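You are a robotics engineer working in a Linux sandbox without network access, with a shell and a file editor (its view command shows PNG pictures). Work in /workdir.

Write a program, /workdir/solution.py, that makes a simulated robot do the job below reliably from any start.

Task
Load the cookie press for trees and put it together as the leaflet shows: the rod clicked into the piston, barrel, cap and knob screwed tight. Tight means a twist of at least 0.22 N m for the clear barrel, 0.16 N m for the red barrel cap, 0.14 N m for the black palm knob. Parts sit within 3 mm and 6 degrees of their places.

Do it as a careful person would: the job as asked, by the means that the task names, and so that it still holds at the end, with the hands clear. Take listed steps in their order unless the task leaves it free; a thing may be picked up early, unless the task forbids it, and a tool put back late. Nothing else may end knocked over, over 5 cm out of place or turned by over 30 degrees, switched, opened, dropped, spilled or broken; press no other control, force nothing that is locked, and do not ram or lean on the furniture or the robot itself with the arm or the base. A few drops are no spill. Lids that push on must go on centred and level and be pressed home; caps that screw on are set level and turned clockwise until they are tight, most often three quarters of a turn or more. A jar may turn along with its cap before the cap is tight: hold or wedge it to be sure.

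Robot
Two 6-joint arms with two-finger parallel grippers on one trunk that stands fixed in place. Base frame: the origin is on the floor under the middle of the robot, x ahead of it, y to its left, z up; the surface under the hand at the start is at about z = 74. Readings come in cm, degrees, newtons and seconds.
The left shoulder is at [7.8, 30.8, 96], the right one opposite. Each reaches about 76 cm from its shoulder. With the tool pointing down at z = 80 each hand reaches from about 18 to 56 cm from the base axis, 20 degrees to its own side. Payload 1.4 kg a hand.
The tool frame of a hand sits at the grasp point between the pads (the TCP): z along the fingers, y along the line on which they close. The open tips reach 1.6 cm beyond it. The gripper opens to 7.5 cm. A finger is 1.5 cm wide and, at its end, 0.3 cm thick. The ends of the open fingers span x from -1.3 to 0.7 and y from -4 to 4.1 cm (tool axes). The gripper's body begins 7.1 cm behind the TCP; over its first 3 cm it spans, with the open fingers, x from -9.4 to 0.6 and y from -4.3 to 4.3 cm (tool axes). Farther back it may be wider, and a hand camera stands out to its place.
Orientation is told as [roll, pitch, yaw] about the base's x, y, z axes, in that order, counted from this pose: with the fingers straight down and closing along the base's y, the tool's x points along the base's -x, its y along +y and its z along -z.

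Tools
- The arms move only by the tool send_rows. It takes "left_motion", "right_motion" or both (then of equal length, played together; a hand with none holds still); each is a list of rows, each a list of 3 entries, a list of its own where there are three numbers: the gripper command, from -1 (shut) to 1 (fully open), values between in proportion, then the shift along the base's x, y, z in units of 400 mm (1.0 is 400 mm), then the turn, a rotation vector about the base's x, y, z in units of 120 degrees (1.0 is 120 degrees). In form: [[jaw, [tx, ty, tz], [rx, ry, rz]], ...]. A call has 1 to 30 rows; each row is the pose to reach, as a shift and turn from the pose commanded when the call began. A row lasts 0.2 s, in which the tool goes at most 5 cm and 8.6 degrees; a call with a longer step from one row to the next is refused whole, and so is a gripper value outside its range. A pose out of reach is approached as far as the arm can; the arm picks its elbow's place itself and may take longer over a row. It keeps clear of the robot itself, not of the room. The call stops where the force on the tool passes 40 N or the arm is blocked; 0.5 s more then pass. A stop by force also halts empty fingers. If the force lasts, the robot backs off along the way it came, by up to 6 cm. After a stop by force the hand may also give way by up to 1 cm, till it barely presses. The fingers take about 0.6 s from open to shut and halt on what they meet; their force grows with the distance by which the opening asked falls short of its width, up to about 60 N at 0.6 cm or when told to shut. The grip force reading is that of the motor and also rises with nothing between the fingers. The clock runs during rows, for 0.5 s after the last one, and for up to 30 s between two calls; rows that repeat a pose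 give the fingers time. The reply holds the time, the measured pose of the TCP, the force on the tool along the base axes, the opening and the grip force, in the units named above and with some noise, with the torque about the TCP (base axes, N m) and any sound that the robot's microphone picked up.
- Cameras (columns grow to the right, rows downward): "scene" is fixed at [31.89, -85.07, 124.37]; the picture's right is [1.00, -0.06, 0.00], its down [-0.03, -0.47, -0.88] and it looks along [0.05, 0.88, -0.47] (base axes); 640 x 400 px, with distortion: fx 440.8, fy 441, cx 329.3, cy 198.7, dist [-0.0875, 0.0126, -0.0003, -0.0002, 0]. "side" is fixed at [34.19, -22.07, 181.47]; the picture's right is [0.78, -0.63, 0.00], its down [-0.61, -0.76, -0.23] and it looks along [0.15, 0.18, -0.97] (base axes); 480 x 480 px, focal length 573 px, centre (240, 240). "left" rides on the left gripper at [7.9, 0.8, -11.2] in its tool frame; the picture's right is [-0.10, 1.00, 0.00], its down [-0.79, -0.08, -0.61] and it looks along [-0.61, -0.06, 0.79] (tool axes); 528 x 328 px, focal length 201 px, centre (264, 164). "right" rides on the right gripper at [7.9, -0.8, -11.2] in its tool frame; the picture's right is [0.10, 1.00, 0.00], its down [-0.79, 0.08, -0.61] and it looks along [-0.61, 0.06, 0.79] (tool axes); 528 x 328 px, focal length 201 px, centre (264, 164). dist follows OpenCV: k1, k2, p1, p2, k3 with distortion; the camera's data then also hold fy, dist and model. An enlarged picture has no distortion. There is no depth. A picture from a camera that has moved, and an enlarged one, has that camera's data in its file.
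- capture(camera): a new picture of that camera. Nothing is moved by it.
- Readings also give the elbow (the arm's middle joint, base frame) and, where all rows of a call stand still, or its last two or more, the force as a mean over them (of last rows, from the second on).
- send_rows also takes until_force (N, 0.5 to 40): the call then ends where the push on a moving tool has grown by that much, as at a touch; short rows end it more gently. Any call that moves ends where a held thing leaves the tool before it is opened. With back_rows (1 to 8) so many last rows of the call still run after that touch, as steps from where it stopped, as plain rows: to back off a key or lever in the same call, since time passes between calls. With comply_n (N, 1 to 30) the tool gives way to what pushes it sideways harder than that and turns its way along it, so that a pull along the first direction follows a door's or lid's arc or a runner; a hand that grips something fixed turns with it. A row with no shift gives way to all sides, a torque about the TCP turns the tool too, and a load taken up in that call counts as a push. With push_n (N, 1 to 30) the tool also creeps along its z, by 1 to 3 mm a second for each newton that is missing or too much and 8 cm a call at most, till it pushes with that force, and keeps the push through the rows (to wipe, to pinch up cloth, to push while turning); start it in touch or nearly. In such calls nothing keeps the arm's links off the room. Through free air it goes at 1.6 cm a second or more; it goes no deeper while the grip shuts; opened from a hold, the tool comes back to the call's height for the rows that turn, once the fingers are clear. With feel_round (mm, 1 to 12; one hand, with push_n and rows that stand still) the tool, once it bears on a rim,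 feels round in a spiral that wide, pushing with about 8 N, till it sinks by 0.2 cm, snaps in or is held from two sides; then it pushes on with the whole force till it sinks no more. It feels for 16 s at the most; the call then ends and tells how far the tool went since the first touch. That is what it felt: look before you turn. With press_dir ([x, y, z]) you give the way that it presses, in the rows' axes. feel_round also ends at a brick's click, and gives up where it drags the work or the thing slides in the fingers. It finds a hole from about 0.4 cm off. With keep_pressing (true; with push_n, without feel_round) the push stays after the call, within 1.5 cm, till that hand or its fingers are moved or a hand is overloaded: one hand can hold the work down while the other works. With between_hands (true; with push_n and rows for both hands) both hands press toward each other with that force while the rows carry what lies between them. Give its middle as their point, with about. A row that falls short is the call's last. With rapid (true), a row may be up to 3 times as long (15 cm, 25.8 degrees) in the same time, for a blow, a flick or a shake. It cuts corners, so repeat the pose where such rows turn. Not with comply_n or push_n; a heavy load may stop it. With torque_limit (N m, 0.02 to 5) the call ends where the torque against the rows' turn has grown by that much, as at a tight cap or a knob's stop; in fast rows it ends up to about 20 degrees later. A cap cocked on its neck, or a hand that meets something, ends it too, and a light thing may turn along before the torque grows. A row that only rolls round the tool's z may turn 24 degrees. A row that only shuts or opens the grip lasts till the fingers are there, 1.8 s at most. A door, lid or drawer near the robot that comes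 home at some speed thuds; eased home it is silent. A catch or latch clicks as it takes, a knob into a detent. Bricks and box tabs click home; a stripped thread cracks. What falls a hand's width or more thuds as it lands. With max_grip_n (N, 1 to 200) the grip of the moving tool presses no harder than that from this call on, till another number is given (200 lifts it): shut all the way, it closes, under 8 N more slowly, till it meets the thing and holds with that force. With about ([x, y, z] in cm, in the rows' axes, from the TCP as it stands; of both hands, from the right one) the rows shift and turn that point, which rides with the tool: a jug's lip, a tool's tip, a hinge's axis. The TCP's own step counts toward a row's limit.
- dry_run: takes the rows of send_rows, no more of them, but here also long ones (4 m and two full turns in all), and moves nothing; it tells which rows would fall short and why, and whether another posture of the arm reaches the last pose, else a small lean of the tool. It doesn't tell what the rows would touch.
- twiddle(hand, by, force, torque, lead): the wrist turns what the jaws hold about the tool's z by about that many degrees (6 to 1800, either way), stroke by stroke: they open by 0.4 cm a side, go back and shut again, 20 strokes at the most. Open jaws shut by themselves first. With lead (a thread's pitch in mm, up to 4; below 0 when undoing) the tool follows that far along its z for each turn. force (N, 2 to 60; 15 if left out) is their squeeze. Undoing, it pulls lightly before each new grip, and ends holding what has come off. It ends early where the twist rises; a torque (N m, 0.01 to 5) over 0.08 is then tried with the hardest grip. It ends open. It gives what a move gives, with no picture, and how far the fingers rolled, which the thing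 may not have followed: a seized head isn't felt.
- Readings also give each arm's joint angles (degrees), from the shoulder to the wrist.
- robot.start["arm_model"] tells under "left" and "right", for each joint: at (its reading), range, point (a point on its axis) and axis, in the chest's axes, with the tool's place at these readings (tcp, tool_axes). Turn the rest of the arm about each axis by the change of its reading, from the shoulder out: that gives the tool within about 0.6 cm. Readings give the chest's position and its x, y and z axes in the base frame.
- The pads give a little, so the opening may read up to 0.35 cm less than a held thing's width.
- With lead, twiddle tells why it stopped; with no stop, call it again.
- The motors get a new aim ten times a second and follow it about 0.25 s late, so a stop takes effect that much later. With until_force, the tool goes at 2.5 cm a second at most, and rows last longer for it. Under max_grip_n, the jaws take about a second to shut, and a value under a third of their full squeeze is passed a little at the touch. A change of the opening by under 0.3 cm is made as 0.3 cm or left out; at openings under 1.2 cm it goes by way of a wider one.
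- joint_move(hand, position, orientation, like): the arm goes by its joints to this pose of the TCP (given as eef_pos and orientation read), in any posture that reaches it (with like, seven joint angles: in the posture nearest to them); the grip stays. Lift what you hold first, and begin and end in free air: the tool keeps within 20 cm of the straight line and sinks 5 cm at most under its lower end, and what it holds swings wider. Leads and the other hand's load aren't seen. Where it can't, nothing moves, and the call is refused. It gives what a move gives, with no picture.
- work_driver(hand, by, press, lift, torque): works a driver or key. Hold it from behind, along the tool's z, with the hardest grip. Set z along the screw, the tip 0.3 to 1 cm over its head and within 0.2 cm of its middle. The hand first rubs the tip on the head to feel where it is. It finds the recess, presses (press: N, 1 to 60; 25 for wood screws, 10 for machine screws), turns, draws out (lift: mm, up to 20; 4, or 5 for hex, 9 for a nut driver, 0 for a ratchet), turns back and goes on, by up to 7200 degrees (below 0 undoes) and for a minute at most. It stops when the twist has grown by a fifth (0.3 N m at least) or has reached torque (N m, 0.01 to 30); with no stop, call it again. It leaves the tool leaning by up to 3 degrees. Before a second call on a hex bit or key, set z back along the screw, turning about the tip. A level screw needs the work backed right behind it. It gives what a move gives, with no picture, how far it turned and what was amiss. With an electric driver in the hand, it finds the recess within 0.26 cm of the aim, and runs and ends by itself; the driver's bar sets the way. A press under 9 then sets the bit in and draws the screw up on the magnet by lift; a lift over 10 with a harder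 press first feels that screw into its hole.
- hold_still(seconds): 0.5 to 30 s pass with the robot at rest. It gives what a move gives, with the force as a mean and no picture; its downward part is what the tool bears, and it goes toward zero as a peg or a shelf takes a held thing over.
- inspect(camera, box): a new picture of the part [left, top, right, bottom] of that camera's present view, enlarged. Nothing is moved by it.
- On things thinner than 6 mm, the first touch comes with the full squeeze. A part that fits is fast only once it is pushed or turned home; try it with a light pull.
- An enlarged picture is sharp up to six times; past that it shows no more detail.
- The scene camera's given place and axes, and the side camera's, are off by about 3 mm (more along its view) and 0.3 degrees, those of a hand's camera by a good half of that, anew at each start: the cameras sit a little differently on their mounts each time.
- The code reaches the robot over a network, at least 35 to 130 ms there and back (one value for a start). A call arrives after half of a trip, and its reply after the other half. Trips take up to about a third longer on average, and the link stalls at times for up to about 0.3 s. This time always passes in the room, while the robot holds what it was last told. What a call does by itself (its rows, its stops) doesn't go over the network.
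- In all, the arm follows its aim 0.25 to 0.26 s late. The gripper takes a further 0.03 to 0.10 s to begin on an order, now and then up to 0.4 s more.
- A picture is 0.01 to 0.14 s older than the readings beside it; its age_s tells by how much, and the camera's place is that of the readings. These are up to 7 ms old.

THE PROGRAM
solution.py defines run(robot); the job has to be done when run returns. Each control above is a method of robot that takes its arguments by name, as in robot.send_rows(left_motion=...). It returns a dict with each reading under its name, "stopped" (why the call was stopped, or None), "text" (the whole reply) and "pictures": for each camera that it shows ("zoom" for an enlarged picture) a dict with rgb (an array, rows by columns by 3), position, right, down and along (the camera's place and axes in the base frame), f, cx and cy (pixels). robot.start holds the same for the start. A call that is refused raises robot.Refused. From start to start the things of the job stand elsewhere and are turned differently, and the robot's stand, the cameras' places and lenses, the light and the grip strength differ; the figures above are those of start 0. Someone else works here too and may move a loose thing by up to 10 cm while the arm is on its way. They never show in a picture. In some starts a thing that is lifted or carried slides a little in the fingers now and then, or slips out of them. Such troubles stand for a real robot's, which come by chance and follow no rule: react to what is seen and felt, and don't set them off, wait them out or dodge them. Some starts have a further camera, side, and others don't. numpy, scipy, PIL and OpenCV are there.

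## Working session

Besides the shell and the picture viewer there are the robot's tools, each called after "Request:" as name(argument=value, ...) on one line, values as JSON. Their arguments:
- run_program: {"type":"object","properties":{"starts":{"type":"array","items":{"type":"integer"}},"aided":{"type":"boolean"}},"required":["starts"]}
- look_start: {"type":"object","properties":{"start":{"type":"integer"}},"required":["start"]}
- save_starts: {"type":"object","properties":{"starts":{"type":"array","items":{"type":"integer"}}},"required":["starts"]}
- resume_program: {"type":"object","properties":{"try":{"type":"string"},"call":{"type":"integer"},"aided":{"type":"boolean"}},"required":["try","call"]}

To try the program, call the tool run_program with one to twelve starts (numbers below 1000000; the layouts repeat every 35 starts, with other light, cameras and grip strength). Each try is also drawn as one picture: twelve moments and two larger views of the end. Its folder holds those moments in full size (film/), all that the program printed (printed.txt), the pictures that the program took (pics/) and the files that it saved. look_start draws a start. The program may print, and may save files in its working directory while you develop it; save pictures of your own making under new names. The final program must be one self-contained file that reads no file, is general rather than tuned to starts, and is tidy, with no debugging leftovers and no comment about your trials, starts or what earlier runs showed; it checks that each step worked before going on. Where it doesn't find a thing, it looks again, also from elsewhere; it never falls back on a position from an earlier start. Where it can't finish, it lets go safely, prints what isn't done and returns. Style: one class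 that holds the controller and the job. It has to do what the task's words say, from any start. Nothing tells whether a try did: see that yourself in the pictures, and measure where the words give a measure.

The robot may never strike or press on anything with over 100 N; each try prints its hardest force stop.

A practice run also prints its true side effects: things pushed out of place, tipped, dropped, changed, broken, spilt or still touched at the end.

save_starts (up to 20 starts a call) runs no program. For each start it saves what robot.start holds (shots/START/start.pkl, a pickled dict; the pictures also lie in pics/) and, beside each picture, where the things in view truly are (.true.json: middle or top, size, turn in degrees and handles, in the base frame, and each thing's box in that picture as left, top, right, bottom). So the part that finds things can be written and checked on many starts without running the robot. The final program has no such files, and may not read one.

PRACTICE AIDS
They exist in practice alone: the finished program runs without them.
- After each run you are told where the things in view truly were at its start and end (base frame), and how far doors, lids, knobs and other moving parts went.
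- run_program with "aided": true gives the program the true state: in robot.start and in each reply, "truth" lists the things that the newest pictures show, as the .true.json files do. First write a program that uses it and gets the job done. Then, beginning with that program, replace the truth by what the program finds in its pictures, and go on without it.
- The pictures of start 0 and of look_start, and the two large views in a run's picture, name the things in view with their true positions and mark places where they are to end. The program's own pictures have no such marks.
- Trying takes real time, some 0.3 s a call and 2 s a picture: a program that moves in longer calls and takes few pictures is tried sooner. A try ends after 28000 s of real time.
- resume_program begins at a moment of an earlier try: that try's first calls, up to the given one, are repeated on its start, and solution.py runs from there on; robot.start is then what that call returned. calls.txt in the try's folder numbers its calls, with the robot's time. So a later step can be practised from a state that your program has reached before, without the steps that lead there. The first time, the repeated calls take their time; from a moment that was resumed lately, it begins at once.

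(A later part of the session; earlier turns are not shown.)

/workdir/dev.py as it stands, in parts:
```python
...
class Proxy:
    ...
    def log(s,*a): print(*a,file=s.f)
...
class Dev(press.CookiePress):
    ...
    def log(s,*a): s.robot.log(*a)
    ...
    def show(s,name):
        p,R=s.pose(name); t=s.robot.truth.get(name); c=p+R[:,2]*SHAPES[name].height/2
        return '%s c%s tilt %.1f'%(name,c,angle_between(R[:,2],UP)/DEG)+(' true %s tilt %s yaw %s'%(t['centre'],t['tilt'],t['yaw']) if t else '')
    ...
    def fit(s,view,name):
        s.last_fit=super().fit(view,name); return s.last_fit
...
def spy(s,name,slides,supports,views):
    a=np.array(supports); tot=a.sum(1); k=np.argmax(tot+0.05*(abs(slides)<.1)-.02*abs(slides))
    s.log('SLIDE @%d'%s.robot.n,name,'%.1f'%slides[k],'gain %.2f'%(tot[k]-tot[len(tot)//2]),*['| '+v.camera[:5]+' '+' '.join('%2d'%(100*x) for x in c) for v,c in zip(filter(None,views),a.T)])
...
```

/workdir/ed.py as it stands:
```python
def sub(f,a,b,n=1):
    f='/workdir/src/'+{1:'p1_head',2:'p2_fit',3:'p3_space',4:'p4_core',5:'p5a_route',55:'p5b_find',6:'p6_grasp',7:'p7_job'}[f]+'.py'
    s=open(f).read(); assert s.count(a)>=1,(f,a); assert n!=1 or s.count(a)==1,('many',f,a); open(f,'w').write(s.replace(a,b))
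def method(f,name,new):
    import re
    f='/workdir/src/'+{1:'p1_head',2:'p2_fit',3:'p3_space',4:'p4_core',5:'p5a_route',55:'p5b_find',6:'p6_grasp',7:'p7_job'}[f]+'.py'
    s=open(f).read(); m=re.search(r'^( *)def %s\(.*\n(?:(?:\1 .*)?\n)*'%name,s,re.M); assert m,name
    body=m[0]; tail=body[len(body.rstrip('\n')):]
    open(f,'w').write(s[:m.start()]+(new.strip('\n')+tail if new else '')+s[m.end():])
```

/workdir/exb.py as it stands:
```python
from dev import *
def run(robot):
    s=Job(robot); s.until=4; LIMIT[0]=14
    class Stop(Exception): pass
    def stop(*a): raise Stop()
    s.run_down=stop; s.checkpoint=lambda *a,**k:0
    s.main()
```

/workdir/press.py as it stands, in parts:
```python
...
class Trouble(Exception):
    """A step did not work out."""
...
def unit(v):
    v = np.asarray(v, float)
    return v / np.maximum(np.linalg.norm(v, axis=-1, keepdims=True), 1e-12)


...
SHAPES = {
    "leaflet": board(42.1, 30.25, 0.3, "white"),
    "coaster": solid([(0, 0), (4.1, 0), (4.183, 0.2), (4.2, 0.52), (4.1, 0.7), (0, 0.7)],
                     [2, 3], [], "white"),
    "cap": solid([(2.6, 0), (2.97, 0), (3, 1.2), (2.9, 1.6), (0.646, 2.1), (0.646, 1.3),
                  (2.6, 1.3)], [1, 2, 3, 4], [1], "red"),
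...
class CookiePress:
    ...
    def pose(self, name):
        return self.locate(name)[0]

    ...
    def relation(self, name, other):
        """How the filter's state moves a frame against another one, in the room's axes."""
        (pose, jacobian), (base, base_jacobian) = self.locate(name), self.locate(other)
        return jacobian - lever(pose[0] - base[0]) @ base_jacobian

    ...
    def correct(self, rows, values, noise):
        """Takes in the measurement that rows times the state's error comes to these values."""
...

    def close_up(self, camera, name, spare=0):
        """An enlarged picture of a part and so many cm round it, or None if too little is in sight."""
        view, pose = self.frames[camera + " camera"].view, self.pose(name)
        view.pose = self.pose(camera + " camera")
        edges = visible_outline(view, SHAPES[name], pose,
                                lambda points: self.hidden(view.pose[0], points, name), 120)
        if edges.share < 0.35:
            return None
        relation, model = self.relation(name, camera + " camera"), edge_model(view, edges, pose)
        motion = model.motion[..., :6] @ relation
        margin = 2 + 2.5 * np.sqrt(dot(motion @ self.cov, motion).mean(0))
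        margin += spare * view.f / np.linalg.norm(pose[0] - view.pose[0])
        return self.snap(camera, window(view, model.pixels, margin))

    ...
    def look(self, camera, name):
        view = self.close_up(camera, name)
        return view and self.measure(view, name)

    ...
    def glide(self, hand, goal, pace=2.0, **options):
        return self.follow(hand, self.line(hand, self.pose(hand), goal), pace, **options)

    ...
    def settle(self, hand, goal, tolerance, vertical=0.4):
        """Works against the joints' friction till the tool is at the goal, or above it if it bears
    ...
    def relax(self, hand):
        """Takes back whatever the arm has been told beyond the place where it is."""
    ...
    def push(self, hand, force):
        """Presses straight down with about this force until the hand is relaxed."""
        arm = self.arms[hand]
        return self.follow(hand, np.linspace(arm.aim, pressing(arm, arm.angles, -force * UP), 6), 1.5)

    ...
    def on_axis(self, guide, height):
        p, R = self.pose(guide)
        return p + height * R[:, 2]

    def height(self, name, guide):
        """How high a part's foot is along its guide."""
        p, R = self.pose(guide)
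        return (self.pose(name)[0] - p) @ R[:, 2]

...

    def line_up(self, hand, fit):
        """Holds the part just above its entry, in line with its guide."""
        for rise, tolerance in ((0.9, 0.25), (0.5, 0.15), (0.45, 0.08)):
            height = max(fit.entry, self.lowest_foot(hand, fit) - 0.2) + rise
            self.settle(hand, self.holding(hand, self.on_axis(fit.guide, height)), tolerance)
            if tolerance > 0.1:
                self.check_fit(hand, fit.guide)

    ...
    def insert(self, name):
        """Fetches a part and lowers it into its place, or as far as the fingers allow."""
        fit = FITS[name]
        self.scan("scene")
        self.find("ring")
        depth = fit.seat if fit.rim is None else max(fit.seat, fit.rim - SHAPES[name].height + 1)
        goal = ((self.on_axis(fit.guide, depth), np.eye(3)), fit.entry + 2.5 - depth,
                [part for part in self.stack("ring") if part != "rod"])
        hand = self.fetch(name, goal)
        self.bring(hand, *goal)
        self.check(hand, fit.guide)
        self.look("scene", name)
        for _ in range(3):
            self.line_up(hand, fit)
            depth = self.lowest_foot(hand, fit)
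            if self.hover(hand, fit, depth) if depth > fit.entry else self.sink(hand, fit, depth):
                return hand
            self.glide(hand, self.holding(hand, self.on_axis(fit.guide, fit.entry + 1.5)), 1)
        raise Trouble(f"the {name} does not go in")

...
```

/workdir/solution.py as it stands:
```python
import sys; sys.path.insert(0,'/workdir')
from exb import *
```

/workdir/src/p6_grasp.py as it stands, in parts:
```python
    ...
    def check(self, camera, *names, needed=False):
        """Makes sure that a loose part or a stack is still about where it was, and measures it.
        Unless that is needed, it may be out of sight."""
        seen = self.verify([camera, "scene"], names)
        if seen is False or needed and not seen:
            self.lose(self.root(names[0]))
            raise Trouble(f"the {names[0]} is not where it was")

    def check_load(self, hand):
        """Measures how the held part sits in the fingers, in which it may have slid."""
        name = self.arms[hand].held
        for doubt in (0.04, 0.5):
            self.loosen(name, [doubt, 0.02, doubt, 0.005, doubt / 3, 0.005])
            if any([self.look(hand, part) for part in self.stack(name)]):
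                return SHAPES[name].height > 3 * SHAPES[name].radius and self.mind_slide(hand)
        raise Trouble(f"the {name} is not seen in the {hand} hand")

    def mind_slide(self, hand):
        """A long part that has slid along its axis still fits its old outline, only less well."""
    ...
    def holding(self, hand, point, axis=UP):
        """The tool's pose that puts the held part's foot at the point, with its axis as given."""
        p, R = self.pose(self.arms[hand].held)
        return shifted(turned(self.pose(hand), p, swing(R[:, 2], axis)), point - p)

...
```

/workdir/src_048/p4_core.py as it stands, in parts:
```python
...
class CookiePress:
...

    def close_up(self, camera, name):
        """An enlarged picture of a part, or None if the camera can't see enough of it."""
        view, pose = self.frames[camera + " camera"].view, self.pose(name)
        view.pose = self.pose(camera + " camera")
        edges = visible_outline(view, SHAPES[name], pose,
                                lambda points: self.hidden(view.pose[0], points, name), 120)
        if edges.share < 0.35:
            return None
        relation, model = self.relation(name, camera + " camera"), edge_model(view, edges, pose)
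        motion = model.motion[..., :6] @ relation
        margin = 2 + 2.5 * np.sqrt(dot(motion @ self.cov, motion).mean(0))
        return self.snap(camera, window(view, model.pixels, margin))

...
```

```bash
cd /workdir && cat dev.py job.py ed.py; cat ev
```

```text
import os
os.environ.setdefault('OPENBLAS_NUM_THREADS','1')
import pickle,time,sys,traceback
import numpy as np, cv2
cv2.setNumThreads(1)
import press
from press import *
np.set_printoptions(precision=2,suppress=True,linewidth=170)
NAMES={'foot ring':'ring','green tree disc':'disc','dough log':'dough','white piston':'piston','orange stop collar':'collar','clear barrel':'barrel','steel rod':'rod','red barrel cap':'cap','black palm knob':'knob','yellow star disc':'star','pink heart disc':'heart','white coaster':'coaster','leaflet':'leaflet'}
def truth_pose(t):
    S=SHAPES[NAMES[t['name']]]; c=np.array(t['centre'],float)
    if t['tilt']>45: ax=heading(np.radians(t['yaw']))
    else: ax=UP; c[2]=t['foot_top_z'][0]+S.height/2
    return c-ax*S.height/2,along(ax)
T0=time.time(); LIMIT=[65]
class TimeUp(Exception): pass
class Proxy:
    def __init__(s,robot,n=0):
        s.r=robot; s.start=robot.start; s.Refused=robot.Refused; s.n=n; s.f=open('log.txt','w',buffering=1); s.truth={}; s.t=robot.start.get('time_s',0)
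        s.keep(robot.start)
    def keep(s,r):
        for t in r.get('truth') or []: s.truth[NAMES.get(t['name'],t['name'])]=t
    def log(s,*a): print(*a,file=s.f)
    def __getattr__(s,name):
        def call(**kw):
            if time.time()-T0>60*LIMIT[0]: raise TimeUp()
            try: r=getattr(s.r,name)(**kw)
            except s.Refused as e:
                s.log('REFUSED',name,e); raise
            s.n+=1; s.keep(r); s.t=r.get('time_s',s.t)
            if name not in('capture','inspect'):
                h=kw.get('hand') or ('left' if 'left_motion' in kw else 'right')
                m=kw.get(h+'_motion'); o={k:v for k,v in kw.items() if 'motion' not in k}
                extra={k:v for k,v in r.items() if not k.startswith(('left_','right_','chest')) and 'allow' not in k and k not in('text','pictures','truth','time_s','stopped','stops so far')}
                if h+'_eef_pos' in r:
                    s.log('#%d t%.0f %s %s'%(s.n,s.t,name[:4],h[0]),('n%d j%.2f d%s'%(len(m),m[-1][0],np.array(m[-1][1])*40) if m else ''),o or '','p',r[h+'_eef_pos'],'F',r[h+'_contact_force'],'T',r[h+'_wrist_torque'],'w',r[h+'_gripper_width'],'g',r[h+'_grasp_force'],r['stopped'] or '',extra or '')
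                if os.environ.get('VERB') or s.__dict__.get('verbose'): s.log('    TEXT',[l for l in r['text'].split('\n') if not l.startswith(('left','right','chest','time_s','truth'))])
            return r
        return call
class Dev(press.CookiePress):
    overlays=True
    def __init__(s,robot):
        super().__init__(Proxy(robot)); os.makedirs('ov',exist_ok=True)
    @classmethod
    def resume(cls,robot,path):
        s=cls.__new__(cls); d=pickle.load(open(path,'rb')); n=d.pop('_n'); s.__dict__.update(d); s.robot=Proxy(robot,n); os.makedirs('ov',exist_ok=True)
        for k,f in s.frames.items(): f.shape=f.shape and SHAPES.get(k)
        return s
    def log(s,*a): s.robot.log(*a)
    def checkpoint(s,tag,quiet=False):
        d={k:v for k,v in s.__dict__.items() if k not in('robot','last_fit')}; d['_n']=s.robot.n
        pickle.dump(d,open('ck_%s.pkl'%tag,'wb')); s.log('CHECKPOINT',tag,'call',s.robot.n)
    def from_truth(s):
        for n,t in s.robot.truth.items():
            if n in SHAPES and n!='leaflet': s.add(n,None,truth_pose(t),[.06,.06,.02,.002,.002,.02])
        if 'rod' in s.frames: s.add('holder',None,(s.pose('rod')[0]-.6*UP,np.eye(3)),[.1,.1,.02,.002,.002,.02])
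    def rest(s,name,p,R,doubt): s.add(name,None,(p,R),[doubt,doubt,.03,.004,.004,doubt/5*(abs(R[2,2])<.5)])
    def show(s,name):
        p,R=s.pose(name); t=s.robot.truth.get(name); c=p+R[:,2]*SHAPES[name].height/2
        return '%s c%s tilt %.1f'%(name,c,angle_between(R[:,2],UP)/DEG)+(' true %s tilt %s yaw %s'%(t['centre'],t['tilt'],t['yaw']) if t else '')
    def draw(s,view,names,tag):
        im=view.rgb.copy(); view.pose=s.pose(view.camera)
        for name in names:
            pose=s.pose(name); e=visible_outline(view,SHAPES[name],pose,lambda p:s.hidden(view.pose[0],p,name),260)
            for x,y in np.round(project(view,e.points@pose[1].T+pose[0])).astype(int): im[y:y+1,x:x+1]=(0,255,0) if name!='disc' else (255,0,255)
        cv2.putText(im,tag,(3,im.shape[0]-6),0,.45,(255,255,0),1)
        cv2.imwrite('ov/%03d_%s.png'%(s.robot.n,names[0] if names else 'x'),im[...,::-1])
    def fit(s,view,name):
        s.last_fit=super().fit(view,name); return s.last_fit
    def measure(s,view,name):
        t=time.process_time(); ok=super().measure(view,name); f=s.last_fit
        if f is None: return ok
        tag='%s %s '%(view.camera[:5],name)+('none' if f is None else 'sup %.2f sur %.0f m%.1f sh%.1f'%(f.support,f.surprise,f.match,f.share))+('' if ok else ' REJECT')
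        s.log('  @%d'%s.robot.n,tag,'' if f is None else 'd%s r%s'%(f.motion[:3],f.motion[3:]/DEG),s.show(name),'%.2fs'%(time.process_time()-t))
        if s.overlays:
            old=s.frames[name].pose
            if not ok and f is not None:
                base=s.pose(s.frames[name].parent); s.frames[name].pose=compose(invert(base),nudged(s.pose(name),f.motion))
            s.draw(view,[name],tag); s.frames[name].pose=old
        return ok
def tool(yaw,tilt=0):
    return turn(UP*yaw*DEG)@turn([0,-tilt*DEG,0])@TOOL_DOWN
class Job(Dev):
    """the production job with logs and a checkpoint before each step"""
    def attempt(s,title,step,*a):
        k=s.__dict__.setdefault('k',0); s.checkpoint('%d'%k,quiet=True); s.log('STEP',k,title,'t%.0f wall %.0f'%(s.robot.t,(time.time()-T0)/60)); s.k=k+1
        def logged(*a):
            try: step(*a)
            except (Trouble,s.robot.Refused) as e:
                s.log('TROUBLE',e,'|',' < '.join('%s:%d'%(f.name,f.lineno) for f in traceback.extract_tb(e.__traceback__)[:0:-1])); raise
        return super().attempt(title,logged,*a)
    def steps(s):
        return super().steps()[s.__dict__.get('k',0):s.__dict__.get('until',99)]
    def take(s,name,plan):
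        s.log('TAKE',name,plan.hand,'merit %.1f'%plan.merit,'tool z',(s.pose(name)[1]@plan.grip[1])[:,2]); super().take(name,plan)
    def regrip(s,hand,name,spin):
        s.log('REGRIP',name,hand,'%.0f'%(spin/DEG)); super().regrip(hand,name,spin)
        T=s.robot.truth
        if T: s.log('  YAWS',*['%s y%s z%s xy%s|'%(n,T[n]['yaw'],T[n]['foot_top_z'][0],T[n]['centre'][:2]) for n in (name,THREADS[name].base) if n in T],'est h %.2f'%s.height(name,THREADS[name].base))
    def forget(s,name):
        if sys._getframe(1).f_code.co_name not in('rating','seek'): s.log('FORGET',name,sys._getframe(1).f_code.co_name)
        super().forget(name)
    def set_down(s,hand,goal):
        s.log('SETDOWN',s.arms[hand].held,hand,goal[0],goal[1][:,2]); super().set_down(hand,goal)
    def mind_ends(s):
        s.log('ENDS h %.2f'%s.height('barrel','ring'),s.show('barrel')); super().mind_ends()
    def wiggle(s,hand,fit,depth):
        s.log('WIGGLE',s.arms[hand].held,'h %.2f'%s.height(s.arms[hand].held,fit.guide)); r=super().wiggle(hand,fit,depth); s.log('WIGGLED',r,'h %.2f'%s.height(s.arms[hand].held,fit.guide)); return r
    def tighten(s,hand,name,arc):
        s.log('TIGHTEN',name); r=super().tighten(hand,name,arc); s.log('TIGHTENED',name,r); return r
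    def last_stroke(s,name,plan):
        s.log('LAST',name,plan.hand,'arc',plan.arc/DEG,'last',plan.last/DEG,'hoist',plan.hoist,'helper spin %.0f'%(plan.steadying[1]/DEG)); return super().last_stroke(name,plan)
    def play(s,hand,poses,start,**o):
        r=super().play(hand,poses,start,**o); a=s.arms[hand]; e=linkage(a,a.aim).p-a.read[0]
        if not r: s.log('SHORT',[l for l in s.reading['text'].split('\n') if not l.startswith(('left','right','chest','time_s','truth'))][:3])
        if np.linalg.norm(e)>1.3+np.linalg.norm(a.force)/3: s.log('STALE',hand,e,a.force)
        return r
    def fetch(s,name,goal):
        s.log('FETCH',name); return super().fetch(name,goal)
    def main(s):
        try: s.work()
        except Exception: s.log('CRASH',traceback.format_exc()); print('CRASH',traceback.format_exc()[-300:])
        s.log('END t%.0f calls %d'%(s.robot.t,s.robot.n))
def which(robot):
    import glob
    v=lambda d:np.r_[d['left_eef_pos'],d['right_eef_pos'],d['pictures']['scene']['position']]
    D={int(f.split('/')[-2]):np.linalg.norm(v(pickle.load(open(f,'rb')))-v(robot.start)) for f in glob.glob('/workdir/shots/*/start.pkl')}
    return min(D,key=D.get)
class Dropper(Job):
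    """lets the named parts go in the middle of a carry, once each"""
    drops=()
    def follow(s,hand,path,pace,**o):
        a=s.arms[hand]; who=[f.name for f in traceback.extract_stack()[-4:]]
        if a.held in s.drops and 'bring' in who and 'travel' in who and len(s.stack(hand))==1:
            s.drops=[d for d in s.drops if d!=a.held]; s.log('INJECT',a.held); raw=s.robot.r; rng=np.random.default_rng(s.robot.n)
            class Once:
                Refused=raw.Refused
                def __getattr__(_,n): return getattr(raw,n)
                def send_rows(_,**kw):
                    s.robot.r=raw; m=kw[hand+'_motion']; k=int(len(m)*rng.uniform(.1,.5)); m=m[:k+3]
                    for r in m[k:]: r[0]=min(1.,(a.width+.7)/3.75-1)
                    m+=[[-1.]+m[-1][1:]]*5; r=raw.send_rows(**{hand+'_motion':m[:30]}); r['stopped']='injected'; return r
            s.robot.r=Once()
        return super().follow(hand,path,pace,**o)
def spy(s,name,slides,supports,views):
    a=np.array(supports); tot=a.sum(1); k=np.argmax(tot+0.05*(abs(slides)<.1)-.02*abs(slides))
    s.log('SLIDE @%d'%s.robot.n,name,'%.1f'%slides[k],'gain %.2f'%(tot[k]-tot[len(tot)//2]),*['| '+v.camera[:5]+' '+' '.join('%2d'%(100*x) for x in c) for v,c in zip(filter(None,views),a.T)])
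Dev.spy=spy
import sys; sys.path.insert(0,'/workdir')
from dev import *
def run(robot):
    Job(robot).main()
def sub(f,a,b,n=1):
    f='/workdir/src/'+{1:'p1_head',2:'p2_fit',3:'p3_space',4:'p4_core',5:'p5a_route',55:'p5b_find',6:'p6_grasp',7:'p7_job'}[f]+'.py'
    s=open(f).read(); assert s.count(a)>=1,(f,a); assert n!=1 or s.count(a)==1,('many',f,a); open(f,'w').write(s.replace(a,b))
def method(f,name,new):
    import re
    f='/workdir/src/'+{1:'p1_head',2:'p2_fit',3:'p3_space',4:'p4_core',5:'p5a_route',55:'p5b_find',6:'p6_grasp',7:'p7_job'}[f]+'.py'
    s=open(f).read(); m=re.search(r'^( *)def %s\(.*\n(?:(?:\1 .*)?\n)*'%name,s,re.M); assert m,name
    body=m[0]; tail=body[len(body.rstrip('\n')):]
    open(f,'w').write(s[:m.start()]+(new.strip('\n')+tail if new else '')+s[m.end():])
#!/bin/bash
# events of runs: ./ev 025
for d in /workdir/runs/$1_*; do echo "== $(basename $d)"; grep -E "^(INJECT|TROUBLE|CRASH|END|FORGET|REFUSED|SHORT|STALE|STEP${2:-XX})" $d/log.txt | cut -c1-${3:-170} | uniq | head -${4:-14}; done
```

```bash
cd /workdir && sed -n 95,189p src/p3_space.py; grep -n "ENDS" -B14 runs/048_start4[2-5]/log.txt | grep -v "@" | cut -c1-230 | head -40
```

```text
TRUNK_BLOCK = slab((0, -13.5, 13.5, -40, 40), (89.5, -13.5, 13.5, -40, 40))


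def other_hand(hand):
    return HANDS[1 - HANDS.index(hand)]


def station(hand, x, y, z, yaw, tilt):
    """A tool pose, given for the left hand with its angles in degrees, and mirrored for the right."""
    side = 1 if hand == "left" else -1
    return np.array([x, side * y, z], float), turn(side * yaw * DEG * UP) @ turn([0, -tilt * DEG, 0]) @ TOOL_DOWN


HOME = (26, 38, 106, 10, 20)
LOOKOUTS = [(27, 26, 100, -10, 0), (36, 24, 106, -15, 30), (36, 10, 104, -20, 16), (42, 36, 100, 10, 12),
            (32, 22, 98, -80, 0)]


def gripped(height, depth, tilt):
    """A part's pose in the tool's frame. Its axis at this height lies so deep beyond the TCP, and
    the tool leans from straight down that axis by the tilt, in degrees, camera side down."""
    R = TOOL_DOWN @ turn([0, tilt * DEG, 0])
    return depth * UP - height * R[:, 2], R


def holds(height, depth, *tilts):
    return [gripped(height, depth, tilt) for tilt in tilts]


def spun(pose, grip, angles):
    """Tool poses for a grip, given in a part's frame, turned by these angles about its axis."""
    spins = pose[1] @ turn(np.outer(angles, UP))
    return pose[0] + spins @ grip[0], spins @ grip[1]


SPINS = np.arange(-180, 180, 7.5) * DEG


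def best(plans):
    return max((plan for plan in plans if plan.merit > -np.inf), key=lambda plan: plan.merit, default=None)


def arcs(free):
    """The unbroken runs of free spins that are wide enough for a stroke."""
    labels, count = ndimage.label(free)
    return [labels == label for label in range(1, count + 1) if np.ptp(SPINS[labels == label]) > 35 * DEG]


# ---------------------------------------------------------------- what goes where

def fitting(guide, entry, seat, width, squeeze, good, spare=(), rim=None, two_way=False):
    """A part goes in along the axis of its guide, meets it with its foot at the entry height and
    comes to rest at the seat. It is so wide where it is held. With the good holds it can be
    fitted, with the spare ones only moved; the fingers have to stay above the rim."""
    return Record(guide=guide, entry=entry, seat=seat, width=width, squeeze=squeeze, good=good,
                  spare=good + list(spare), rim=rim, two_way=two_way)


FITS = {
    "ring": fitting(None, 0, 0, 5.9, 30, holds(1.8, 0.6, 0, 15, 30, -15), holds(2.2, 0.6, 42)),
    "disc": fitting("ring", 2.6, 1.2, 5.0, 20, holds(0.15, 1.3, 0) + holds(0.15, 1.1, 15, 30),
                    holds(0.15, 1.0, 42), rim=2.6, two_way=True),
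    "barrel": fitting("ring", 2.6, 2.1, 5.05, 35, holds(7.5, 0.3, 60, 45, 70),
                      holds(7.5, 0.3, -45, -60) + holds(5, 0.3, 90) + holds(2.5, 0.3, 120, 135, -120),
                      two_way=True),
    "dough": fitting("barrel", 10, 0, 4.1, 3, holds(6.2, 1.6, 0, 15) + holds(6.6, 1, 30, 45, -45),
                     holds(3.8, 0.5, 60, 90, -60, -90), rim=10, two_way=True),
    "piston": fitting("barrel", 10, 7.6, 1.9, 25, holds(1, 1.6, 0) + holds(1.3, 1.3, 15, 30),
                      holds(1.6, 1.1, 42), rim=9.4),
    "rod": fitting("piston", 2.2, 0.8, 1.1, 60,
                   holds(8, 0.5, 0, 15, 30, -20) + holds(8, 1.2, 45, 60, -60, 75),
                   holds(8.5, 1.2, 90, -90) + holds(5.5, 1.2, 90, -90) + holds(2, 1.2, 90, -90)),
    "cap": fitting("rod", 11, 1.0, 5.9, 40, holds(0.55, 1.5, -13), holds(0.9, 1.1, 0, 15, 30, 42)),
    "collar": fitting("rod", 11, 2.5, 2.1, 20,
                      holds(1.2, 1.4, 0, -15) + holds(1.4, 1.2, 15, 30) + holds(1.2, 1.1, 55, -55),
                      holds(1.5, 1, 42), rim=5.4, two_way=True),
    "knob": fitting("rod", 11, 10.5, 4.05, 40, holds(1.9, 0.8, 15, 0, 30), holds(1.9, 0.7, 42)),
}


def thread(base, seat, pitch, turns, hold, twist, steadied, steadying, hoists):
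    """A part screws down to the seat on its base, and is tight when the wrist feels this twist, in
    N m. For that the other hand steadies a part lower down with one of the holds given, for which
    the stack is hoisted by one of the pairs of a rise and a pull towards the turning arm."""
    return Record(base=base, seat=seat, pitch=pitch, turns=turns, grip=invert(hold), twist=twist,
                  steadied=steadied, steadying=steadying, hoists=hoists)


BY_THE_RING = "ring", holds(1.4, 0.7, -68, -78), [(rise, pull) for rise in (7.5, 9.5, 12) for pull in (0, 5, 10)]
THREADS = {
    "barrel": thread("ring", 1.5, 0.2, 3.1, gripped(9, 0, 0), 0.38, *BY_THE_RING),
    "cap": thread("barrel", 8.8, 0.2, 3, gripped(0.55, 1.5, -13), 0.3, *BY_THE_RING),
    "knob": thread("rod", 9.82, 0.13, 5.9, gripped(1.9, 0.8, 15), 0.18,
                   "rod", holds(7, 0.9, -72, -65, -80), [(0, 0)]),
}
runs/048_start42/log.txt-253-#154 t165 send l n19 j-1.00 d[0. 0. 0.]  p [32.42, -5.82, 83.29] F [-0.3, -0.4, 4.5] T [-0.05, -0.03, 0.06] w 5.08 g 32.1  
runs/048_start42/log.txt-254-STALE left [-1.49  1.9  -2.81] [-0.3 -0.4  4.5]
runs/048_start42/log.txt-255-#155 t171 send l n28 j-1.00 d[0. 0. 0.]  p [32.25, -5.67, 82.87] F [1.9, -1.9, 0.4] T [-0.04, -0.01, -0.01] w 5.08 g 31.5  
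runs/048_start42/log.txt-256-STALE left [-1.32  1.75 -2.39] [ 1.9 -1.9  0.4]
runs/048_start42/log.txt-257-#156 t172 send l n3 j-1.00 d[ 1.32 -1.75  2.39]  p [32.29, -5.75, 82.94] F [1.7, -1.9, -1.4] T [0.07, 0.09, -0.05] w 5.08 g 31.8  
runs/048_start42/log.txt-258-WIGGLED True h 2.03
runs/048_start42/log.txt-259-#157 t173 send l n2 j-1.00 d[-0.12  0.13  0.07]  p [32.34, -5.68, 82.92] F [-0.1, -0.7, -0.5] T [-0.03, -0.02, 0.03] w 5.08 g 31.7  
runs/048_start42/log.txt-260-#158 t175 send l n6 j-1.00 d[-2.07  2.94 -4.24]  p [32.32, -5.56, 82.78] F [0.4, -1.7, 7.3] T [0.1, 0.09, 0.0] w 5.08 g 31.9  
runs/048_start42/log.txt-261-STALE left [-2.26  2.97 -4.09] [ 0.4 -1.7  7.3]
runs/048_start42/log.txt-262-#159 t176 send l n4 j-1.00 d[ 2.26 -2.97  4.09]  p [32.38, -5.65, 82.91] F [0.3, -0.6, 1.3] T [0.06, 0.1, 0.01] w 5.08 g 31.7  
runs/048_start42/log.txt:267:ENDS h 2.00 barrel c[32.13 -6.39 81.09] tilt 0.7
--
runs/048_start42/log.txt-271-#167 t185 send r n2 j0.88 d[0. 0. 0.]  p [25.92, -37.96, 105.52] F [-0.7, 0.3, 0.0] T [0.01, -0.02, -0.02] w 7.1 g 0.0  
runs/048_start42/log.txt-272-#168 t188 send r n10 j0.88 d[  5.93  31.5  -16.02]  p [31.81, -6.53, 89.61] F [-4.7, -4.0, -1.1] T [0.02, -0.04, -0.05] w 7.1 g 0.1  
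runs/048_start42/log.txt-274-#170 t189 send r n3 j0.88 d[ 0.23  0.17 -1.03]  p [32.12, -6.14, 88.51] F [-3.1, -2.9, 0.3] T [-0.02, 0.03, -0.04] w 7.1 g 0.1  
runs/048_start42/log.txt-275-#171 t191 send r n3 j0.88 d[-0.09 -0.21 -2.73]  p [32.16, -6.19, 85.88] F [0.2, 0.2, 0.6] T [-0.05, -0.01, -0.01] w 7.1 g 0.1  
runs/048_start42/log.txt-276-REGRIP barrel right 112
runs/048_start42/log.txt-277-#172 t192 send r n2 j0.88 d[0.22 0.38 0.03]  p [32.25, -6.06, 85.71] F [1.5, 2.0, -0.1] T [-0.02, 0.03, 0.01] w 7.1 g 0.1  
runs/048_start42/log.txt-278-#173 t193 send r n2 j0.88 d[0. 0. 0.]  p [32.27, -6.06, 85.7] F [0.0, 0.3, 1.0] T [0.0, 0.0, 0.03] w 7.1 g 0.1  
runs/048_start42/log.txt-280-#175 t197 send r n17 j0.88 d[-0.32 -0.09 -0.89]  p [31.97, -6.29, 84.59] F [3.3, 3.4, -0.6] T [-0.02, 0.0, 0.0] w 7.1 g 0.1  
runs/048_start42/log.txt-283-#178 t198 send r n2 j0.88 d[-0.24  0.17  0.29]  p [31.77, -6.19, 84.8] F [-1.9, -1.6, -1.4] T [0.02, -0.05, 0.01] w 7.1 g 0.2  
runs/048_start42/log.txt-284-#179 t199 send r n2 j-1.00 d[0. 0. 0.] {'max_grip_n': 60} p [31.65, -6.17, 84.8] F [0.1, -0.1, -0.2] T [-0.02, -0.02, 0.0] w 5.02 g 53.8  
runs/048_start42/log.txt:285:ENDS h 2.13 barrel c[32.15 -6.45 81.22] tilt 0.3
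runs/048_start42/log.txt-286-#180 t205 send r n24 j-1.00 d[ 0.17 -1.16 -2.52]  p [31.6, -6.34, 84.82] F [-0.2, -0.3, 12.9] T [0.21, -0.2, 0.03] w 5.02 g 54.0  
runs/048_start42/log.txt-287-#181 t207 send r n10 j-1.00 d[-1.35 -1.09 -0.18]  p [31.45, -6.26, 84.7] F [-0.4, 0.7, 11.3] T [0.06, -0.25, 0.03] w 5.02 g 53.6  
runs/048_start42/log.txt-288-REGRIP barrel right 112
runs/048_start42/log.txt-289-#182 t208 send r n3 j-1.00 d[1.02 2.1  2.13]  p [31.46, -6.11, 84.82] F [-1.4, -1.7, 0.7] T [0.06, -0.04, -0.03] w 5.02 g 54.4  
runs/048_start42/log.txt-290-#183 t210 send r n2 j0.88 d[0. 0. 0.]  p [31.58, -6.06, 84.81] F [-1.0, -0.6, 1.0] T [0.0, 0.03, 0.0] w 7.04 g 0.2  
runs/048_start42/log.txt-292-#185 t215 send r n23 j0.88 d[ 0.02 -0.3  -0.03]  p [31.65, -6.49, 84.45] F [4.0, 2.7, -0.1] T [0.01, 0.06, 0.01] w 7.04 g 0.1  
runs/048_start42/log.txt-293-#186 t218 send r n10 j0.88 d[-0.12  0.11 -0.13]  p [31.42, -6.41, 84.23] F [1.1, 1.6, 0.3] T [-0.04, 0.02, -0.01] w 7.04 g 0.1  
runs/048_start42/log.txt-296-#189 t219 send r n2 j0.88 d[-0.06  0.43  0.51]  p [31.41, -6.0, 84.71] F [-1.9, -2.6, 0.9] T [0.03, -0.05, -0.01] w 7.04 g 0.0  
runs/048_start42/log.txt-297-#190 t220 send r n2 j-1.00 d[0. 0. 0.] {'max_grip_n': 60} p [31.44, -5.95, 84.86] F [-0.2, -1.1, 0.1] T [0.0, -0.02, -0.01] w 4.99 g 53.8  
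runs/048_start42/log.txt:298:ENDS h 1.99 barrel c[31.87 -6.38 81.09] tilt 0.2
--
runs/048_start43/log.txt-197-#111 t121 send r n2 j-1.00 d[0.04 0.12 0.13]  p [29.36, 2.42, 86.1] F [0.0, 0.2, -1.6] T [0.04, -0.05, 0.0] w 5.1 g 33.5  
runs/048_start43/log.txt-198-#112 t122 send r n2 j-1.00 d[ 0.02 -0.08 -0.04]  p [29.37, 2.28, 85.94] F [-0.3, -0.7, -2.1] T [0.03, -0.02, 0.0] w 5.1 g 33.1  
runs/048_start43/log.txt-199-#113 t123 send r n4 j-1.00 d[-0.    0.07 -0.84]  p [29.4, 2.34, 85.3] F [-1.5, -1.6, 2.8] T [-0.06, 0.06, -0.09] w 5.1 g 33.1  
runs/048_start43/log.txt-200-#114 t124 send r n2 j-1.00 d[-0.05  0.   -0.21]  p [29.39, 2.38, 85.17] F [-0.3, 0.3, 0.3] T [-0.06, 0.01, 0.03] w 5.1 g 33.4  
runs/048_start43/log.txt-201-#115 t126 send r n6 j-1.00 d[-2.   -3.   -5.29]  p [29.15, 2.36, 84.92] F [0.3, -0.3, 7.5] T [-0.11, 0.09, -0.01] w 5.1 g 33.7  
runs/048_start43/log.txt-202-STALE right [-1.64 -2.68 -4.56] [ 0.3 -0.3  7.5]
```

```bash
cd /workdir && cat > e1.py <<'EOF'
from ed import *
method(6,'mind_slide','')
sub(6,'''                return SHAPES[name].height > 3 * SHAPES[name].radius and self.mind_slide(hand)
''','''                return
''')
sub(4,'''    def close_up(self, camera, name, spare=0):
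        """An enlarged picture of a part and so many cm round it, or None if too little is in sight."""''','''    def close_up(self, camera, name):
        """An enlarged picture of a part, or None if too little of it is in sight."""''')
sub(4,'''        margin += spare * view.f / np.linalg.norm(pose[0] - view.pose[0])
''','')
sub(7,'''    def line_up(self, hand, fit):''','''    def sound(self, hand, fit):
        """Stands the held part on its guide's rim, off centre, to feel how high it truly is."""
        name, aside = self.arms[hand].held, 1.4 * unit(self.pose(hand)[1][:, 2] * [1, 1, 0])

        def over_rim(rise):
            return self.holding(hand, self.on_axis(fit.guide, fit.entry + rise) + aside)

        self.settle(hand, over_rim(1.3), 0.3)
        self.glide(hand, over_rim(0), 0.4)
        self.push(hand, 6)
        self.relax(hand)
        miss = fit.entry - self.height(name, fit.guide)
        if abs(miss) < 1.6:
            self.correct(self.relation(name, fit.guide)[2:3], np.array([miss]), np.array([[0.05 ** 2]]))
        self.glide(hand, over_rim(1.3))
        if abs(miss) >= 1.6:
            raise Trouble(f"the {name} does not meet the {fit.guide}")

    def line_up(self, hand, fit):''')
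sub(7,'''        self.check(hand, fit.guide)
        self.look("scene", name)
        for _ in range(3):''','''        self.check(hand, fit.guide)
        if name == "barrel":
            self.sound(hand, fit)
        self.look("scene", name)
        for _ in range(3):''')
EOF
python e1.py && grep -n "close_up(" src/*.py && python - <<'EOF'
s=open('/workdir/dev.py').read()
i=s.index('def spy(')
s=s[:i]
s=s.replace("    def mind_ends(s):","""    def sound(s,hand,fit):
        c=s.correct
        def logged(rows,v,noise):
            s.log('SOUND miss %.2f sigma %.2f'%(v[0],np.sqrt(rows@s.cov@rows.T)[0,0]),s.show('barrel'),s.show('ring')); c(rows,v,noise); s.log('SOUNDED',s.show('barrel'),s.show('ring'))
        s.correct=logged
        try: super().sound(hand,fit)
        finally: del s.correct
    def mind_ends(s):""")
open('/workdir/dev.py','w').write(s)
EOF
python build.py && cp exb.py solution.py && sed -n 55,64p src/p6_grasp.py
```

```text
src/p4_core.py:181:    def close_up(self, camera, name):
src/p4_core.py:216:        view = self.close_up(camera, name)
src/p5b_find.py:68:            close = self.close_up(view.camera.split()[0], name) or view
        name = self.arms[hand].held
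        for doubt in (0.04, 0.5):
            self.loosen(name, [doubt, 0.02, doubt, 0.005, doubt / 3, 0.005])
            if any([self.look(hand, part) for part in self.stack(name)]):
                return
        raise Trouble(f"the {name} is not seen in the {hand} hand")

    def clasp(self, hand, width, squeeze):
        """Shuts the fingers on something that should be so wide."""
        arm = self.arms[hand]
```

Request:
run_program(starts=[46,22,0,3,11,17,29,34], aided=true)

```text
start 46: the program crashed; ended at 0 s after 0 calls; force stops 0; side effects: none; picture: runs/050_start46/film.png
truly, at the start (base frame, cm): foot ring middle [41.4, 3.1, 75.3], turned -178.0 degrees; green tree disc middle [28.9, 20.8, 76.3], turned -90.0 degrees; dough log middle [45.9, 18.2, 78.5], turned 62.0 degrees; white piston middle [34.4, -27.9, 75.1], turned 119.0 degrees; orange stop collar middle [35.5, -36.8, 75.2], turned -84.0 degrees; clear barrel middle [29.9, -8.1, 76.6], turned -48.0 degrees; steel rod middle [45.0, -22.0, 80.1], turned -90.0 degrees; red barrel cap middle [22.1, -23.0, 75.0], turned 47.0 degrees; black palm knob middle [46.2, -16.9, 75.4], turned 94.0 degrees; pink heart disc middle [29.0, 12.5, 76.3], turned -90.0 degrees; yellow star disc middle [29.0, 29.5, 76.3], turned -90.0 degrees; white coaster middle [46.4, 20.9, 74.3], turned -97.0 degrees
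truly, at the end (base frame, cm): foot ring middle [41.4, 3.1, 75.3], turned -178.0 degrees; green tree disc middle [28.9, 20.8, 76.3], turned -90.0 degrees; dough log middle [45.9, 18.2, 78.5], turned 62.0 degrees; white piston middle [34.4, -27.9, 75.1], turned 119.0 degrees; orange stop collar middle [35.5, -36.8, 75.2], turned -84.0 degrees; clear barrel middle [29.9, -8.1, 76.6], turned -48.0 degrees; steel rod middle [45.0, -22.0, 80.1], turned -90.0 degrees; red barrel cap middle [22.1, -23.0, 75.0], turned 47.0 degrees; black palm knob middle [46.2, -16.9, 75.4], turned 94.0 degrees; pink heart disc middle [29.0, 12.5, 76.3], turned -90.0 degrees; yellow star disc middle [29.0, 29.5, 76.3], turned -90.0 degrees; white coaster middle [46.4, 20.9, 74.3], turned -97.0 degrees
Traceback (most recent call last):
  File "solution.py", line 1, in <module>
    from dev import *
ModuleNotFoundError: No module named 'dev'

start 22: the program crashed; ended at 0 s after 0 calls; force stops 0; side effects: none; picture: runs/050_start22/film.png
truly, at the start (base frame, cm): foot ring middle [22.0, -3.3, 75.3], turned 173.0 degrees; green tree disc middle [29.4, 20.7, 76.3], turned -90.0 degrees; dough log middle [53.9, 20.6, 77.8], turned -19.0 degrees; white piston middle [55.7, -6.8, 75.1], turned 72.0 degrees; orange stop collar middle [45.9, -42.1, 75.2], turned 164.0 degrees; clear barrel middle [41.2, 6.3, 76.6], turned 162.0 degrees; steel rod middle [45.0, -22.0, 80.1], turned -90.0 degrees; red barrel cap middle [25.7, -25.3, 75.0], turned -117.0 degrees; black palm knob middle [38.6, -23.0, 75.4], turned -148.0 degrees; pink heart disc middle [29.0, 12.5, 76.3], turned -90.0 degrees; yellow star disc middle [29.0, 29.5, 76.3], turned -90.0 degrees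; white coaster middle [44.0, 25.0, 74.3], turned -90.0 degrees
truly, at the end (base frame, cm): foot ring middle [22.0, -3.3, 75.3], turned 173.0 degrees; green tree disc middle [29.4, 20.7, 76.3], turned -90.0 degrees; dough log middle [53.9, 20.6, 77.8], turned -19.0 degrees; white piston middle [55.7, -6.8, 75.1], turned 72.0 degrees; orange stop collar middle [45.9, -42.1, 75.2], turned 164.0 degrees; clear barrel middle [41.2, 6.3, 76.6], turned 162.0 degrees; steel rod middle [45.0, -22.0, 80.1], turned -90.0 degrees; red barrel cap middle [25.7, -25.3, 75.0], turned -117.0 degrees; black palm knob middle [38.6, -23.0, 75.4], turned -148.0 degrees; pink heart disc middle [29.0, 12.5, 76.3], turned -90.0 degrees; yellow star disc middle [29.0, 29.5, 76.3], turned -90.0 degrees; white coaster middle [44.0, 25.0, 74.3], turned -90.0 degrees
Traceback (most recent call last):
  File "solution.py", line 1, in <module>
    from dev import *
ModuleNotFoundError: No module named 'dev'

start 0: the program crashed; ended at 0 s after 0 calls; force stops 0; side effects: none; picture: runs/050_start0/film.png
truly, at the start (base frame, cm): foot ring middle [47.3, -2.7, 75.3], turned -17.0 degrees; green tree disc middle [39.0, 31.0, 76.3], turned -90.0 degrees; dough log middle [58.7, 9.8, 77.8], turned 96.0 degrees; white piston middle [39.5, 10.5, 75.1], turned 33.0 degrees; orange stop collar middle [33.0, -26.9, 75.2], turned 61.0 degrees; clear barrel middle [48.3, 10.8, 76.6], turned 106.0 degrees; steel rod middle [55.0, -12.0, 80.1], turned -90.0 degrees; red barrel cap middle [46.9, -37.3, 75.0], turned -166.0 degrees; black palm knob middle [49.4, -21.6, 75.4], turned 46.0 degrees; yellow star disc middle [39.0, 39.5, 76.3], turned -90.0 degrees; pink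 heart disc middle [39.0, 22.5, 76.3], turned -90.0 degrees; white coaster middle [54.0, 35.0, 74.3], turned -90.0 degrees
truly, at the end (base frame, cm): foot ring middle [47.3, -2.7, 75.3], turned -17.0 degrees; green tree disc middle [39.0, 31.0, 76.3], turned -90.0 degrees; dough log middle [58.7, 9.8, 77.8], turned 96.0 degrees; white piston middle [39.5, 10.5, 75.1], turned 33.0 degrees; orange stop collar middle [33.0, -26.9, 75.2], turned 61.0 degrees; clear barrel middle [48.3, 10.8, 76.6], turned 106.0 degrees; steel rod middle [55.0, -12.0, 80.1], turned -90.0 degrees; red barrel cap middle [46.9, -37.3, 75.0], turned -166.0 degrees; black palm knob middle [49.4, -21.6, 75.4], turned 46.0 degrees; yellow star disc middle [39.0, 39.5, 76.3], turned -90.0 degrees; pink heart disc middle [39.0, 22.5, 76.3], turned -90.0 degrees; white coaster middle [54.0, 35.0, 74.3], turned -90.0 degrees
Traceback (most recent call last):
  File "solution.py", line 1, in <module>
    from dev import *
ModuleNotFoundError: No module named 'dev'

start 3: the program crashed; ended at 0 s after 0 calls; force stops 0; side effects: none; picture: runs/050_start3/film.png
truly, at the start (base frame, cm): foot ring middle [60.2, -13.3, 75.3], turned 75.0 degrees; green tree disc middle [39.3, 40.4, 76.3], turned -88.0 degrees; dough log middle [44.6, 35.1, 76.6], turned 61.0 degrees; white piston middle [51.7, 13.9, 75.1], turned -17.0 degrees; orange stop collar middle [50.3, -13.9, 75.2], turned -33.0 degrees; clear barrel middle [30.8, 39.7, 76.6], turned -46.0 degrees; steel rod middle [55.0, -2.0, 80.1], turned -90.0 degrees; red barrel cap middle [46.5, -35.0, 75.0], turned -44.0 degrees; black palm knob middle [39.8, 10.2, 75.4], turned 120.0 degrees; yellow star disc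 middle [39.0, 49.5, 76.3], turned -90.0 degrees; pink heart disc middle [34.3, 30.1, 74.7], turned -107.0 degrees; white coaster middle [53.5, 37.9, 74.3], turned -84.0 degrees
truly, at the end (base frame, cm): foot ring middle [60.2, -13.3, 75.3], turned 75.0 degrees; green tree disc middle [39.3, 40.4, 76.3], turned -88.0 degrees; dough log middle [44.6, 35.1, 76.6], turned 61.0 degrees; white piston middle [51.7, 13.9, 75.1], turned -17.0 degrees; orange stop collar middle [50.3, -13.9, 75.2], turned -33.0 degrees; clear barrel middle [30.8, 39.7, 76.6], turned -46.0 degrees; steel rod middle [55.0, -2.0, 80.1], turned -90.0 degrees; red barrel cap middle [46.5, -35.0, 75.0], turned -44.0 degrees; black palm knob middle [39.8, 10.2, 75.4], turned 120.0 degrees; yellow star disc middle [39.0, 49.5, 76.3], turned -90.0 degrees; pink heart disc middle [34.3, 30.1, 74.7], turned -107.0 degrees; white coaster middle [53.5, 37.9, 74.3], turned -84.0 degrees
Traceback (most recent call last):
  File "solution.py", line 1, in <module>
    from dev import *
ModuleNotFoundError: No module named 'dev'

start 11: the program crashed; ended at 0 s after 0 calls; force stops 0; side effects: none; picture: runs/050_start11/film.png
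truly, at the start (base frame, cm): foot ring middle [41.4, 3.1, 75.3], turned -178.0 degrees; green tree disc middle [28.9, 20.8, 76.3], turned -90.0 degrees; dough log middle [45.9, 18.2, 78.5], turned 62.0 degrees; white piston middle [34.4, -27.9, 75.1], turned 119.0 degrees; orange stop collar middle [35.5, -36.8, 75.2], turned -84.0 degrees; clear barrel middle [29.9, -8.1, 76.6], turned -48.0 degrees; steel rod middle [45.0, -22.0, 80.1], turned -90.0 degrees; red barrel cap middle [22.1, -23.0, 75.0], turned 47.0 degrees; black palm knob middle [46.2, -16.9, 75.4], turned 94.0 degrees; pink heart disc middle [29.0, 12.5, 76.3], turned -90.0 degrees; white coaster middle [46.4, 20.9, 74.3], turned -97.0 degrees; yellow star disc middle [29.0, 29.5, 76.3], turned -90.0 degrees; leaflet middle [72.3, -2.0, 87.3], turned -94.0 degrees
truly, at the end (base frame, cm): foot ring middle [41.4, 3.1, 75.3], turned -178.0 degrees; green tree disc middle [28.9, 20.8, 76.3], turned -90.0 degrees; dough log middle [45.9, 18.2, 78.5], turned 62.0 degrees; white piston middle [34.4, -27.9, 75.1], turned 119.0 degrees; orange stop collar middle [35.5, -36.8, 75.2], turned -84.0 degrees; clear barrel middle [29.9, -8.1, 76.6], turned -48.0 degrees; steel rod middle [45.0, -22.0, 80.1], turned -90.0 degrees; red barrel cap middle [22.1, -23.0, 75.0], turned 47.0 degrees; black palm knob middle [46.2, -16.9, 75.4], turned 94.0 degrees; pink heart disc middle [29.0, 12.5, 76.3], turned -90.0 degrees; white coaster middle [46.4, 20.9, 74.3], turned -97.0 degrees; yellow star disc middle [29.0, 29.5, 76.3], turned -90.0 degrees; leaflet middle [72.3, -2.0, 87.3], turned -94.0 degrees
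Traceback (most recent call last):
  File "solution.py", line 1, in <module>
    from dev import *
ModuleNotFoundError: No module named 'dev'

start 17: the program crashed; ended at 0 s after 0 calls; force stops 0; side effects: none; picture: runs/050_start17/film.png
truly, at the start (base frame, cm): foot ring middle [32.1, -25.9, 75.3], turned 93.0 degrees; green tree disc middle [34.0, 31.0, 76.3], turned -90.0 degrees; dough log middle [44.2, 19.8, 77.8], turned 131.0 degrees; white piston middle [38.5, 4.9, 75.1], turned -62.0 degrees; orange stop collar middle [41.7, -12.0, 75.2], turned 115.0 degrees; clear barrel middle [59.4, 30.2, 76.6], turned 117.0 degrees; steel rod middle [50.0, -12.0, 80.1], turned -90.0 degrees; red barrel cap middle [27.5, 5.4, 75.0], turned 48.0 degrees; black palm knob middle [33.6, -9.5, 75.4], turned -134.0 degrees; pink heart disc middle [34.0, 22.5, 76.3], turned -90.0 degrees; yellow star disc middle [34.0, 39.5, 76.3], turned -90.0 degrees; white coaster middle [49.0, 35.0, 74.3], turned -90.0 degrees
truly, at the end (base frame, cm): foot ring middle [32.1, -25.9, 75.3], turned 93.0 degrees; green tree disc middle [34.0, 31.0, 76.3], turned -90.0 degrees; dough log middle [44.2, 19.8, 77.8], turned 131.0 degrees; white piston middle [38.5, 4.9, 75.1], turned -62.0 degrees; orange stop collar middle [41.7, -12.0, 75.2], turned 115.0 degrees; clear barrel middle [59.4, 30.2, 76.6], turned 117.0 degrees; steel rod middle [50.0, -12.0, 80.1], turned -90.0 degrees; red barrel cap middle [27.5, 5.4, 75.0], turned 48.0 degrees; black palm knob middle [33.6, -9.5, 75.4], turned -134.0 degrees; pink heart disc middle [34.0, 22.5, 76.3], turned -90.0 degrees; yellow star disc middle [34.0, 39.5, 76.3], turned -90.0 degrees; white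 coaster middle [49.0, 35.0, 74.3], turned -90.0 degrees
Traceback (most recent call last):
  File "solution.py", line 1, in <module>
    from dev import *
ModuleNotFoundError: No module named 'dev'

start 29: the program crashed; ended at 0 s after 0 calls; force stops 0; side effects: none; picture: runs/050_start29/film.png
truly, at the start (base frame, cm): foot ring middle [46.3, -0.7, 75.3], turned 20.0 degrees; green tree disc middle [34.0, 21.0, 76.3], turned -90.0 degrees; dough log middle [49.5, 11.9, 77.8], turned 78.0 degrees; white piston middle [49.3, -26.8, 75.1], turned 81.0 degrees; orange stop collar middle [31.9, -28.5, 75.2], turned -35.0 degrees; clear barrel middle [37.8, -5.7, 76.6], turned 86.0 degrees; steel rod middle [50.0, -22.0, 80.1], turned -90.0 degrees; red barrel cap middle [26.0, -47.4, 75.0], turned -155.0 degrees; black palm knob middle [35.3, -40.9, 75.4], turned -167.0 degrees; yellow star disc middle [34.0, 29.5, 76.3], turned -90.0 degrees; white coaster middle [49.0, 25.0, 74.3], turned -90.0 degrees; pink heart disc middle [34.0, 12.5, 76.3], turned -90.0 degrees
truly, at the end (base frame, cm): foot ring middle [46.3, -0.7, 75.3], turned 20.0 degrees; green tree disc middle [34.0, 21.0, 76.3], turned -90.0 degrees; dough log middle [49.5, 11.9, 77.8], turned 78.0 degrees; white piston middle [49.3, -26.8, 75.1], turned 81.0 degrees; orange stop collar middle [31.9, -28.5, 75.2], turned -35.0 degrees; clear barrel middle [37.8, -5.7, 76.6], turned 86.0 degrees; steel rod middle [50.0, -22.0, 80.1], turned -90.0 degrees; red barrel cap middle [26.0, -47.4, 75.0], turned -155.0 degrees; black palm knob middle [35.3, -40.9, 75.4], turned -167.0 degrees; yellow star disc middle [34.0, 29.5, 76.3], turned -90.0 degrees; white coaster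 middle [49.0, 25.0, 74.3], turned -90.0 degrees; pink heart disc middle [34.0, 12.5, 76.3], turned -90.0 degrees
Traceback (most recent call last):
  File "solution.py", line 1, in <module>
    from dev import *
ModuleNotFoundError: No module named 'dev'

start 34: the program crashed; ended at 0 s after 0 calls; force stops 0; side effects: none; picture: runs/050_start34/film.png
truly, at the start (base frame, cm): foot ring middle [42.3, -22.6, 75.3], turned 47.0 degrees; green tree disc middle [34.0, 21.0, 76.3], turned -90.0 degrees; dough log middle [51.7, 4.1, 77.8], turned -177.0 degrees; white piston middle [50.6, -41.6, 75.1], turned -100.0 degrees; orange stop collar middle [31.5, -28.1, 75.2], turned 10.0 degrees; clear barrel middle [60.0, 0.0, 76.6], turned 89.0 degrees; steel rod middle [50.0, -22.0, 80.1], turned -90.0 degrees; red barrel cap middle [32.4, -52.4, 75.0], turned 88.0 degrees; black palm knob middle [45.0, -5.6, 75.4], turned -156.0 degrees; yellow star disc middle [34.0, 29.5, 76.3], turned -90.0 degrees; white coaster middle [49.0, 25.0, 74.3], turned -90.0 degrees; pink heart disc middle [34.0, 12.5, 76.3], turned -90.0 degrees
truly, at the end (base frame, cm): foot ring middle [42.3, -22.6, 75.3], turned 47.0 degrees; green tree disc middle [34.0, 21.0, 76.3], turned -90.0 degrees; dough log middle [51.7, 4.1, 77.8], turned -177.0 degrees; white piston middle [50.6, -41.6, 75.1], turned -100.0 degrees; orange stop collar middle [31.5, -28.1, 75.2], turned 10.0 degrees; clear barrel middle [60.0, 0.0, 76.6], turned 89.0 degrees; steel rod middle [50.0, -22.0, 80.1], turned -90.0 degrees; red barrel cap middle [32.4, -52.4, 75.0], turned 88.0 degrees; black palm knob middle [45.0, -5.6, 75.4], turned -156.0 degrees; yellow star disc middle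 [34.0, 29.5, 76.3], turned -90.0 degrees; white coaster middle [49.0, 25.0, 74.3], turned -90.0 degrees; pink heart disc middle [34.0, 12.5, 76.3], turned -90.0 degrees
Traceback (most recent call last):
  File "solution.py", line 1, in <module>
    from dev import *
ModuleNotFoundError: No module named 'dev'
```

```bash
cd /workdir && (echo "import sys; sys.path.insert(0,'/workdir')"; cat exb.py) > solution.py && cat solution.py && rm -rf runs/050_* && df -h /workdir | tail -1
```

```text
import sys; sys.path.insert(0,'/workdir')
from dev import *
def run(robot):
    s=Job(robot); s.until=4; LIMIT[0]=14
    class Stop(Exception): pass
    def stop(*a): raise Stop()
    s.run_down=stop; s.checkpoint=lambda *a,**k:0
    s.main()
/dev/vda        252G   33G   49G  40% /
```

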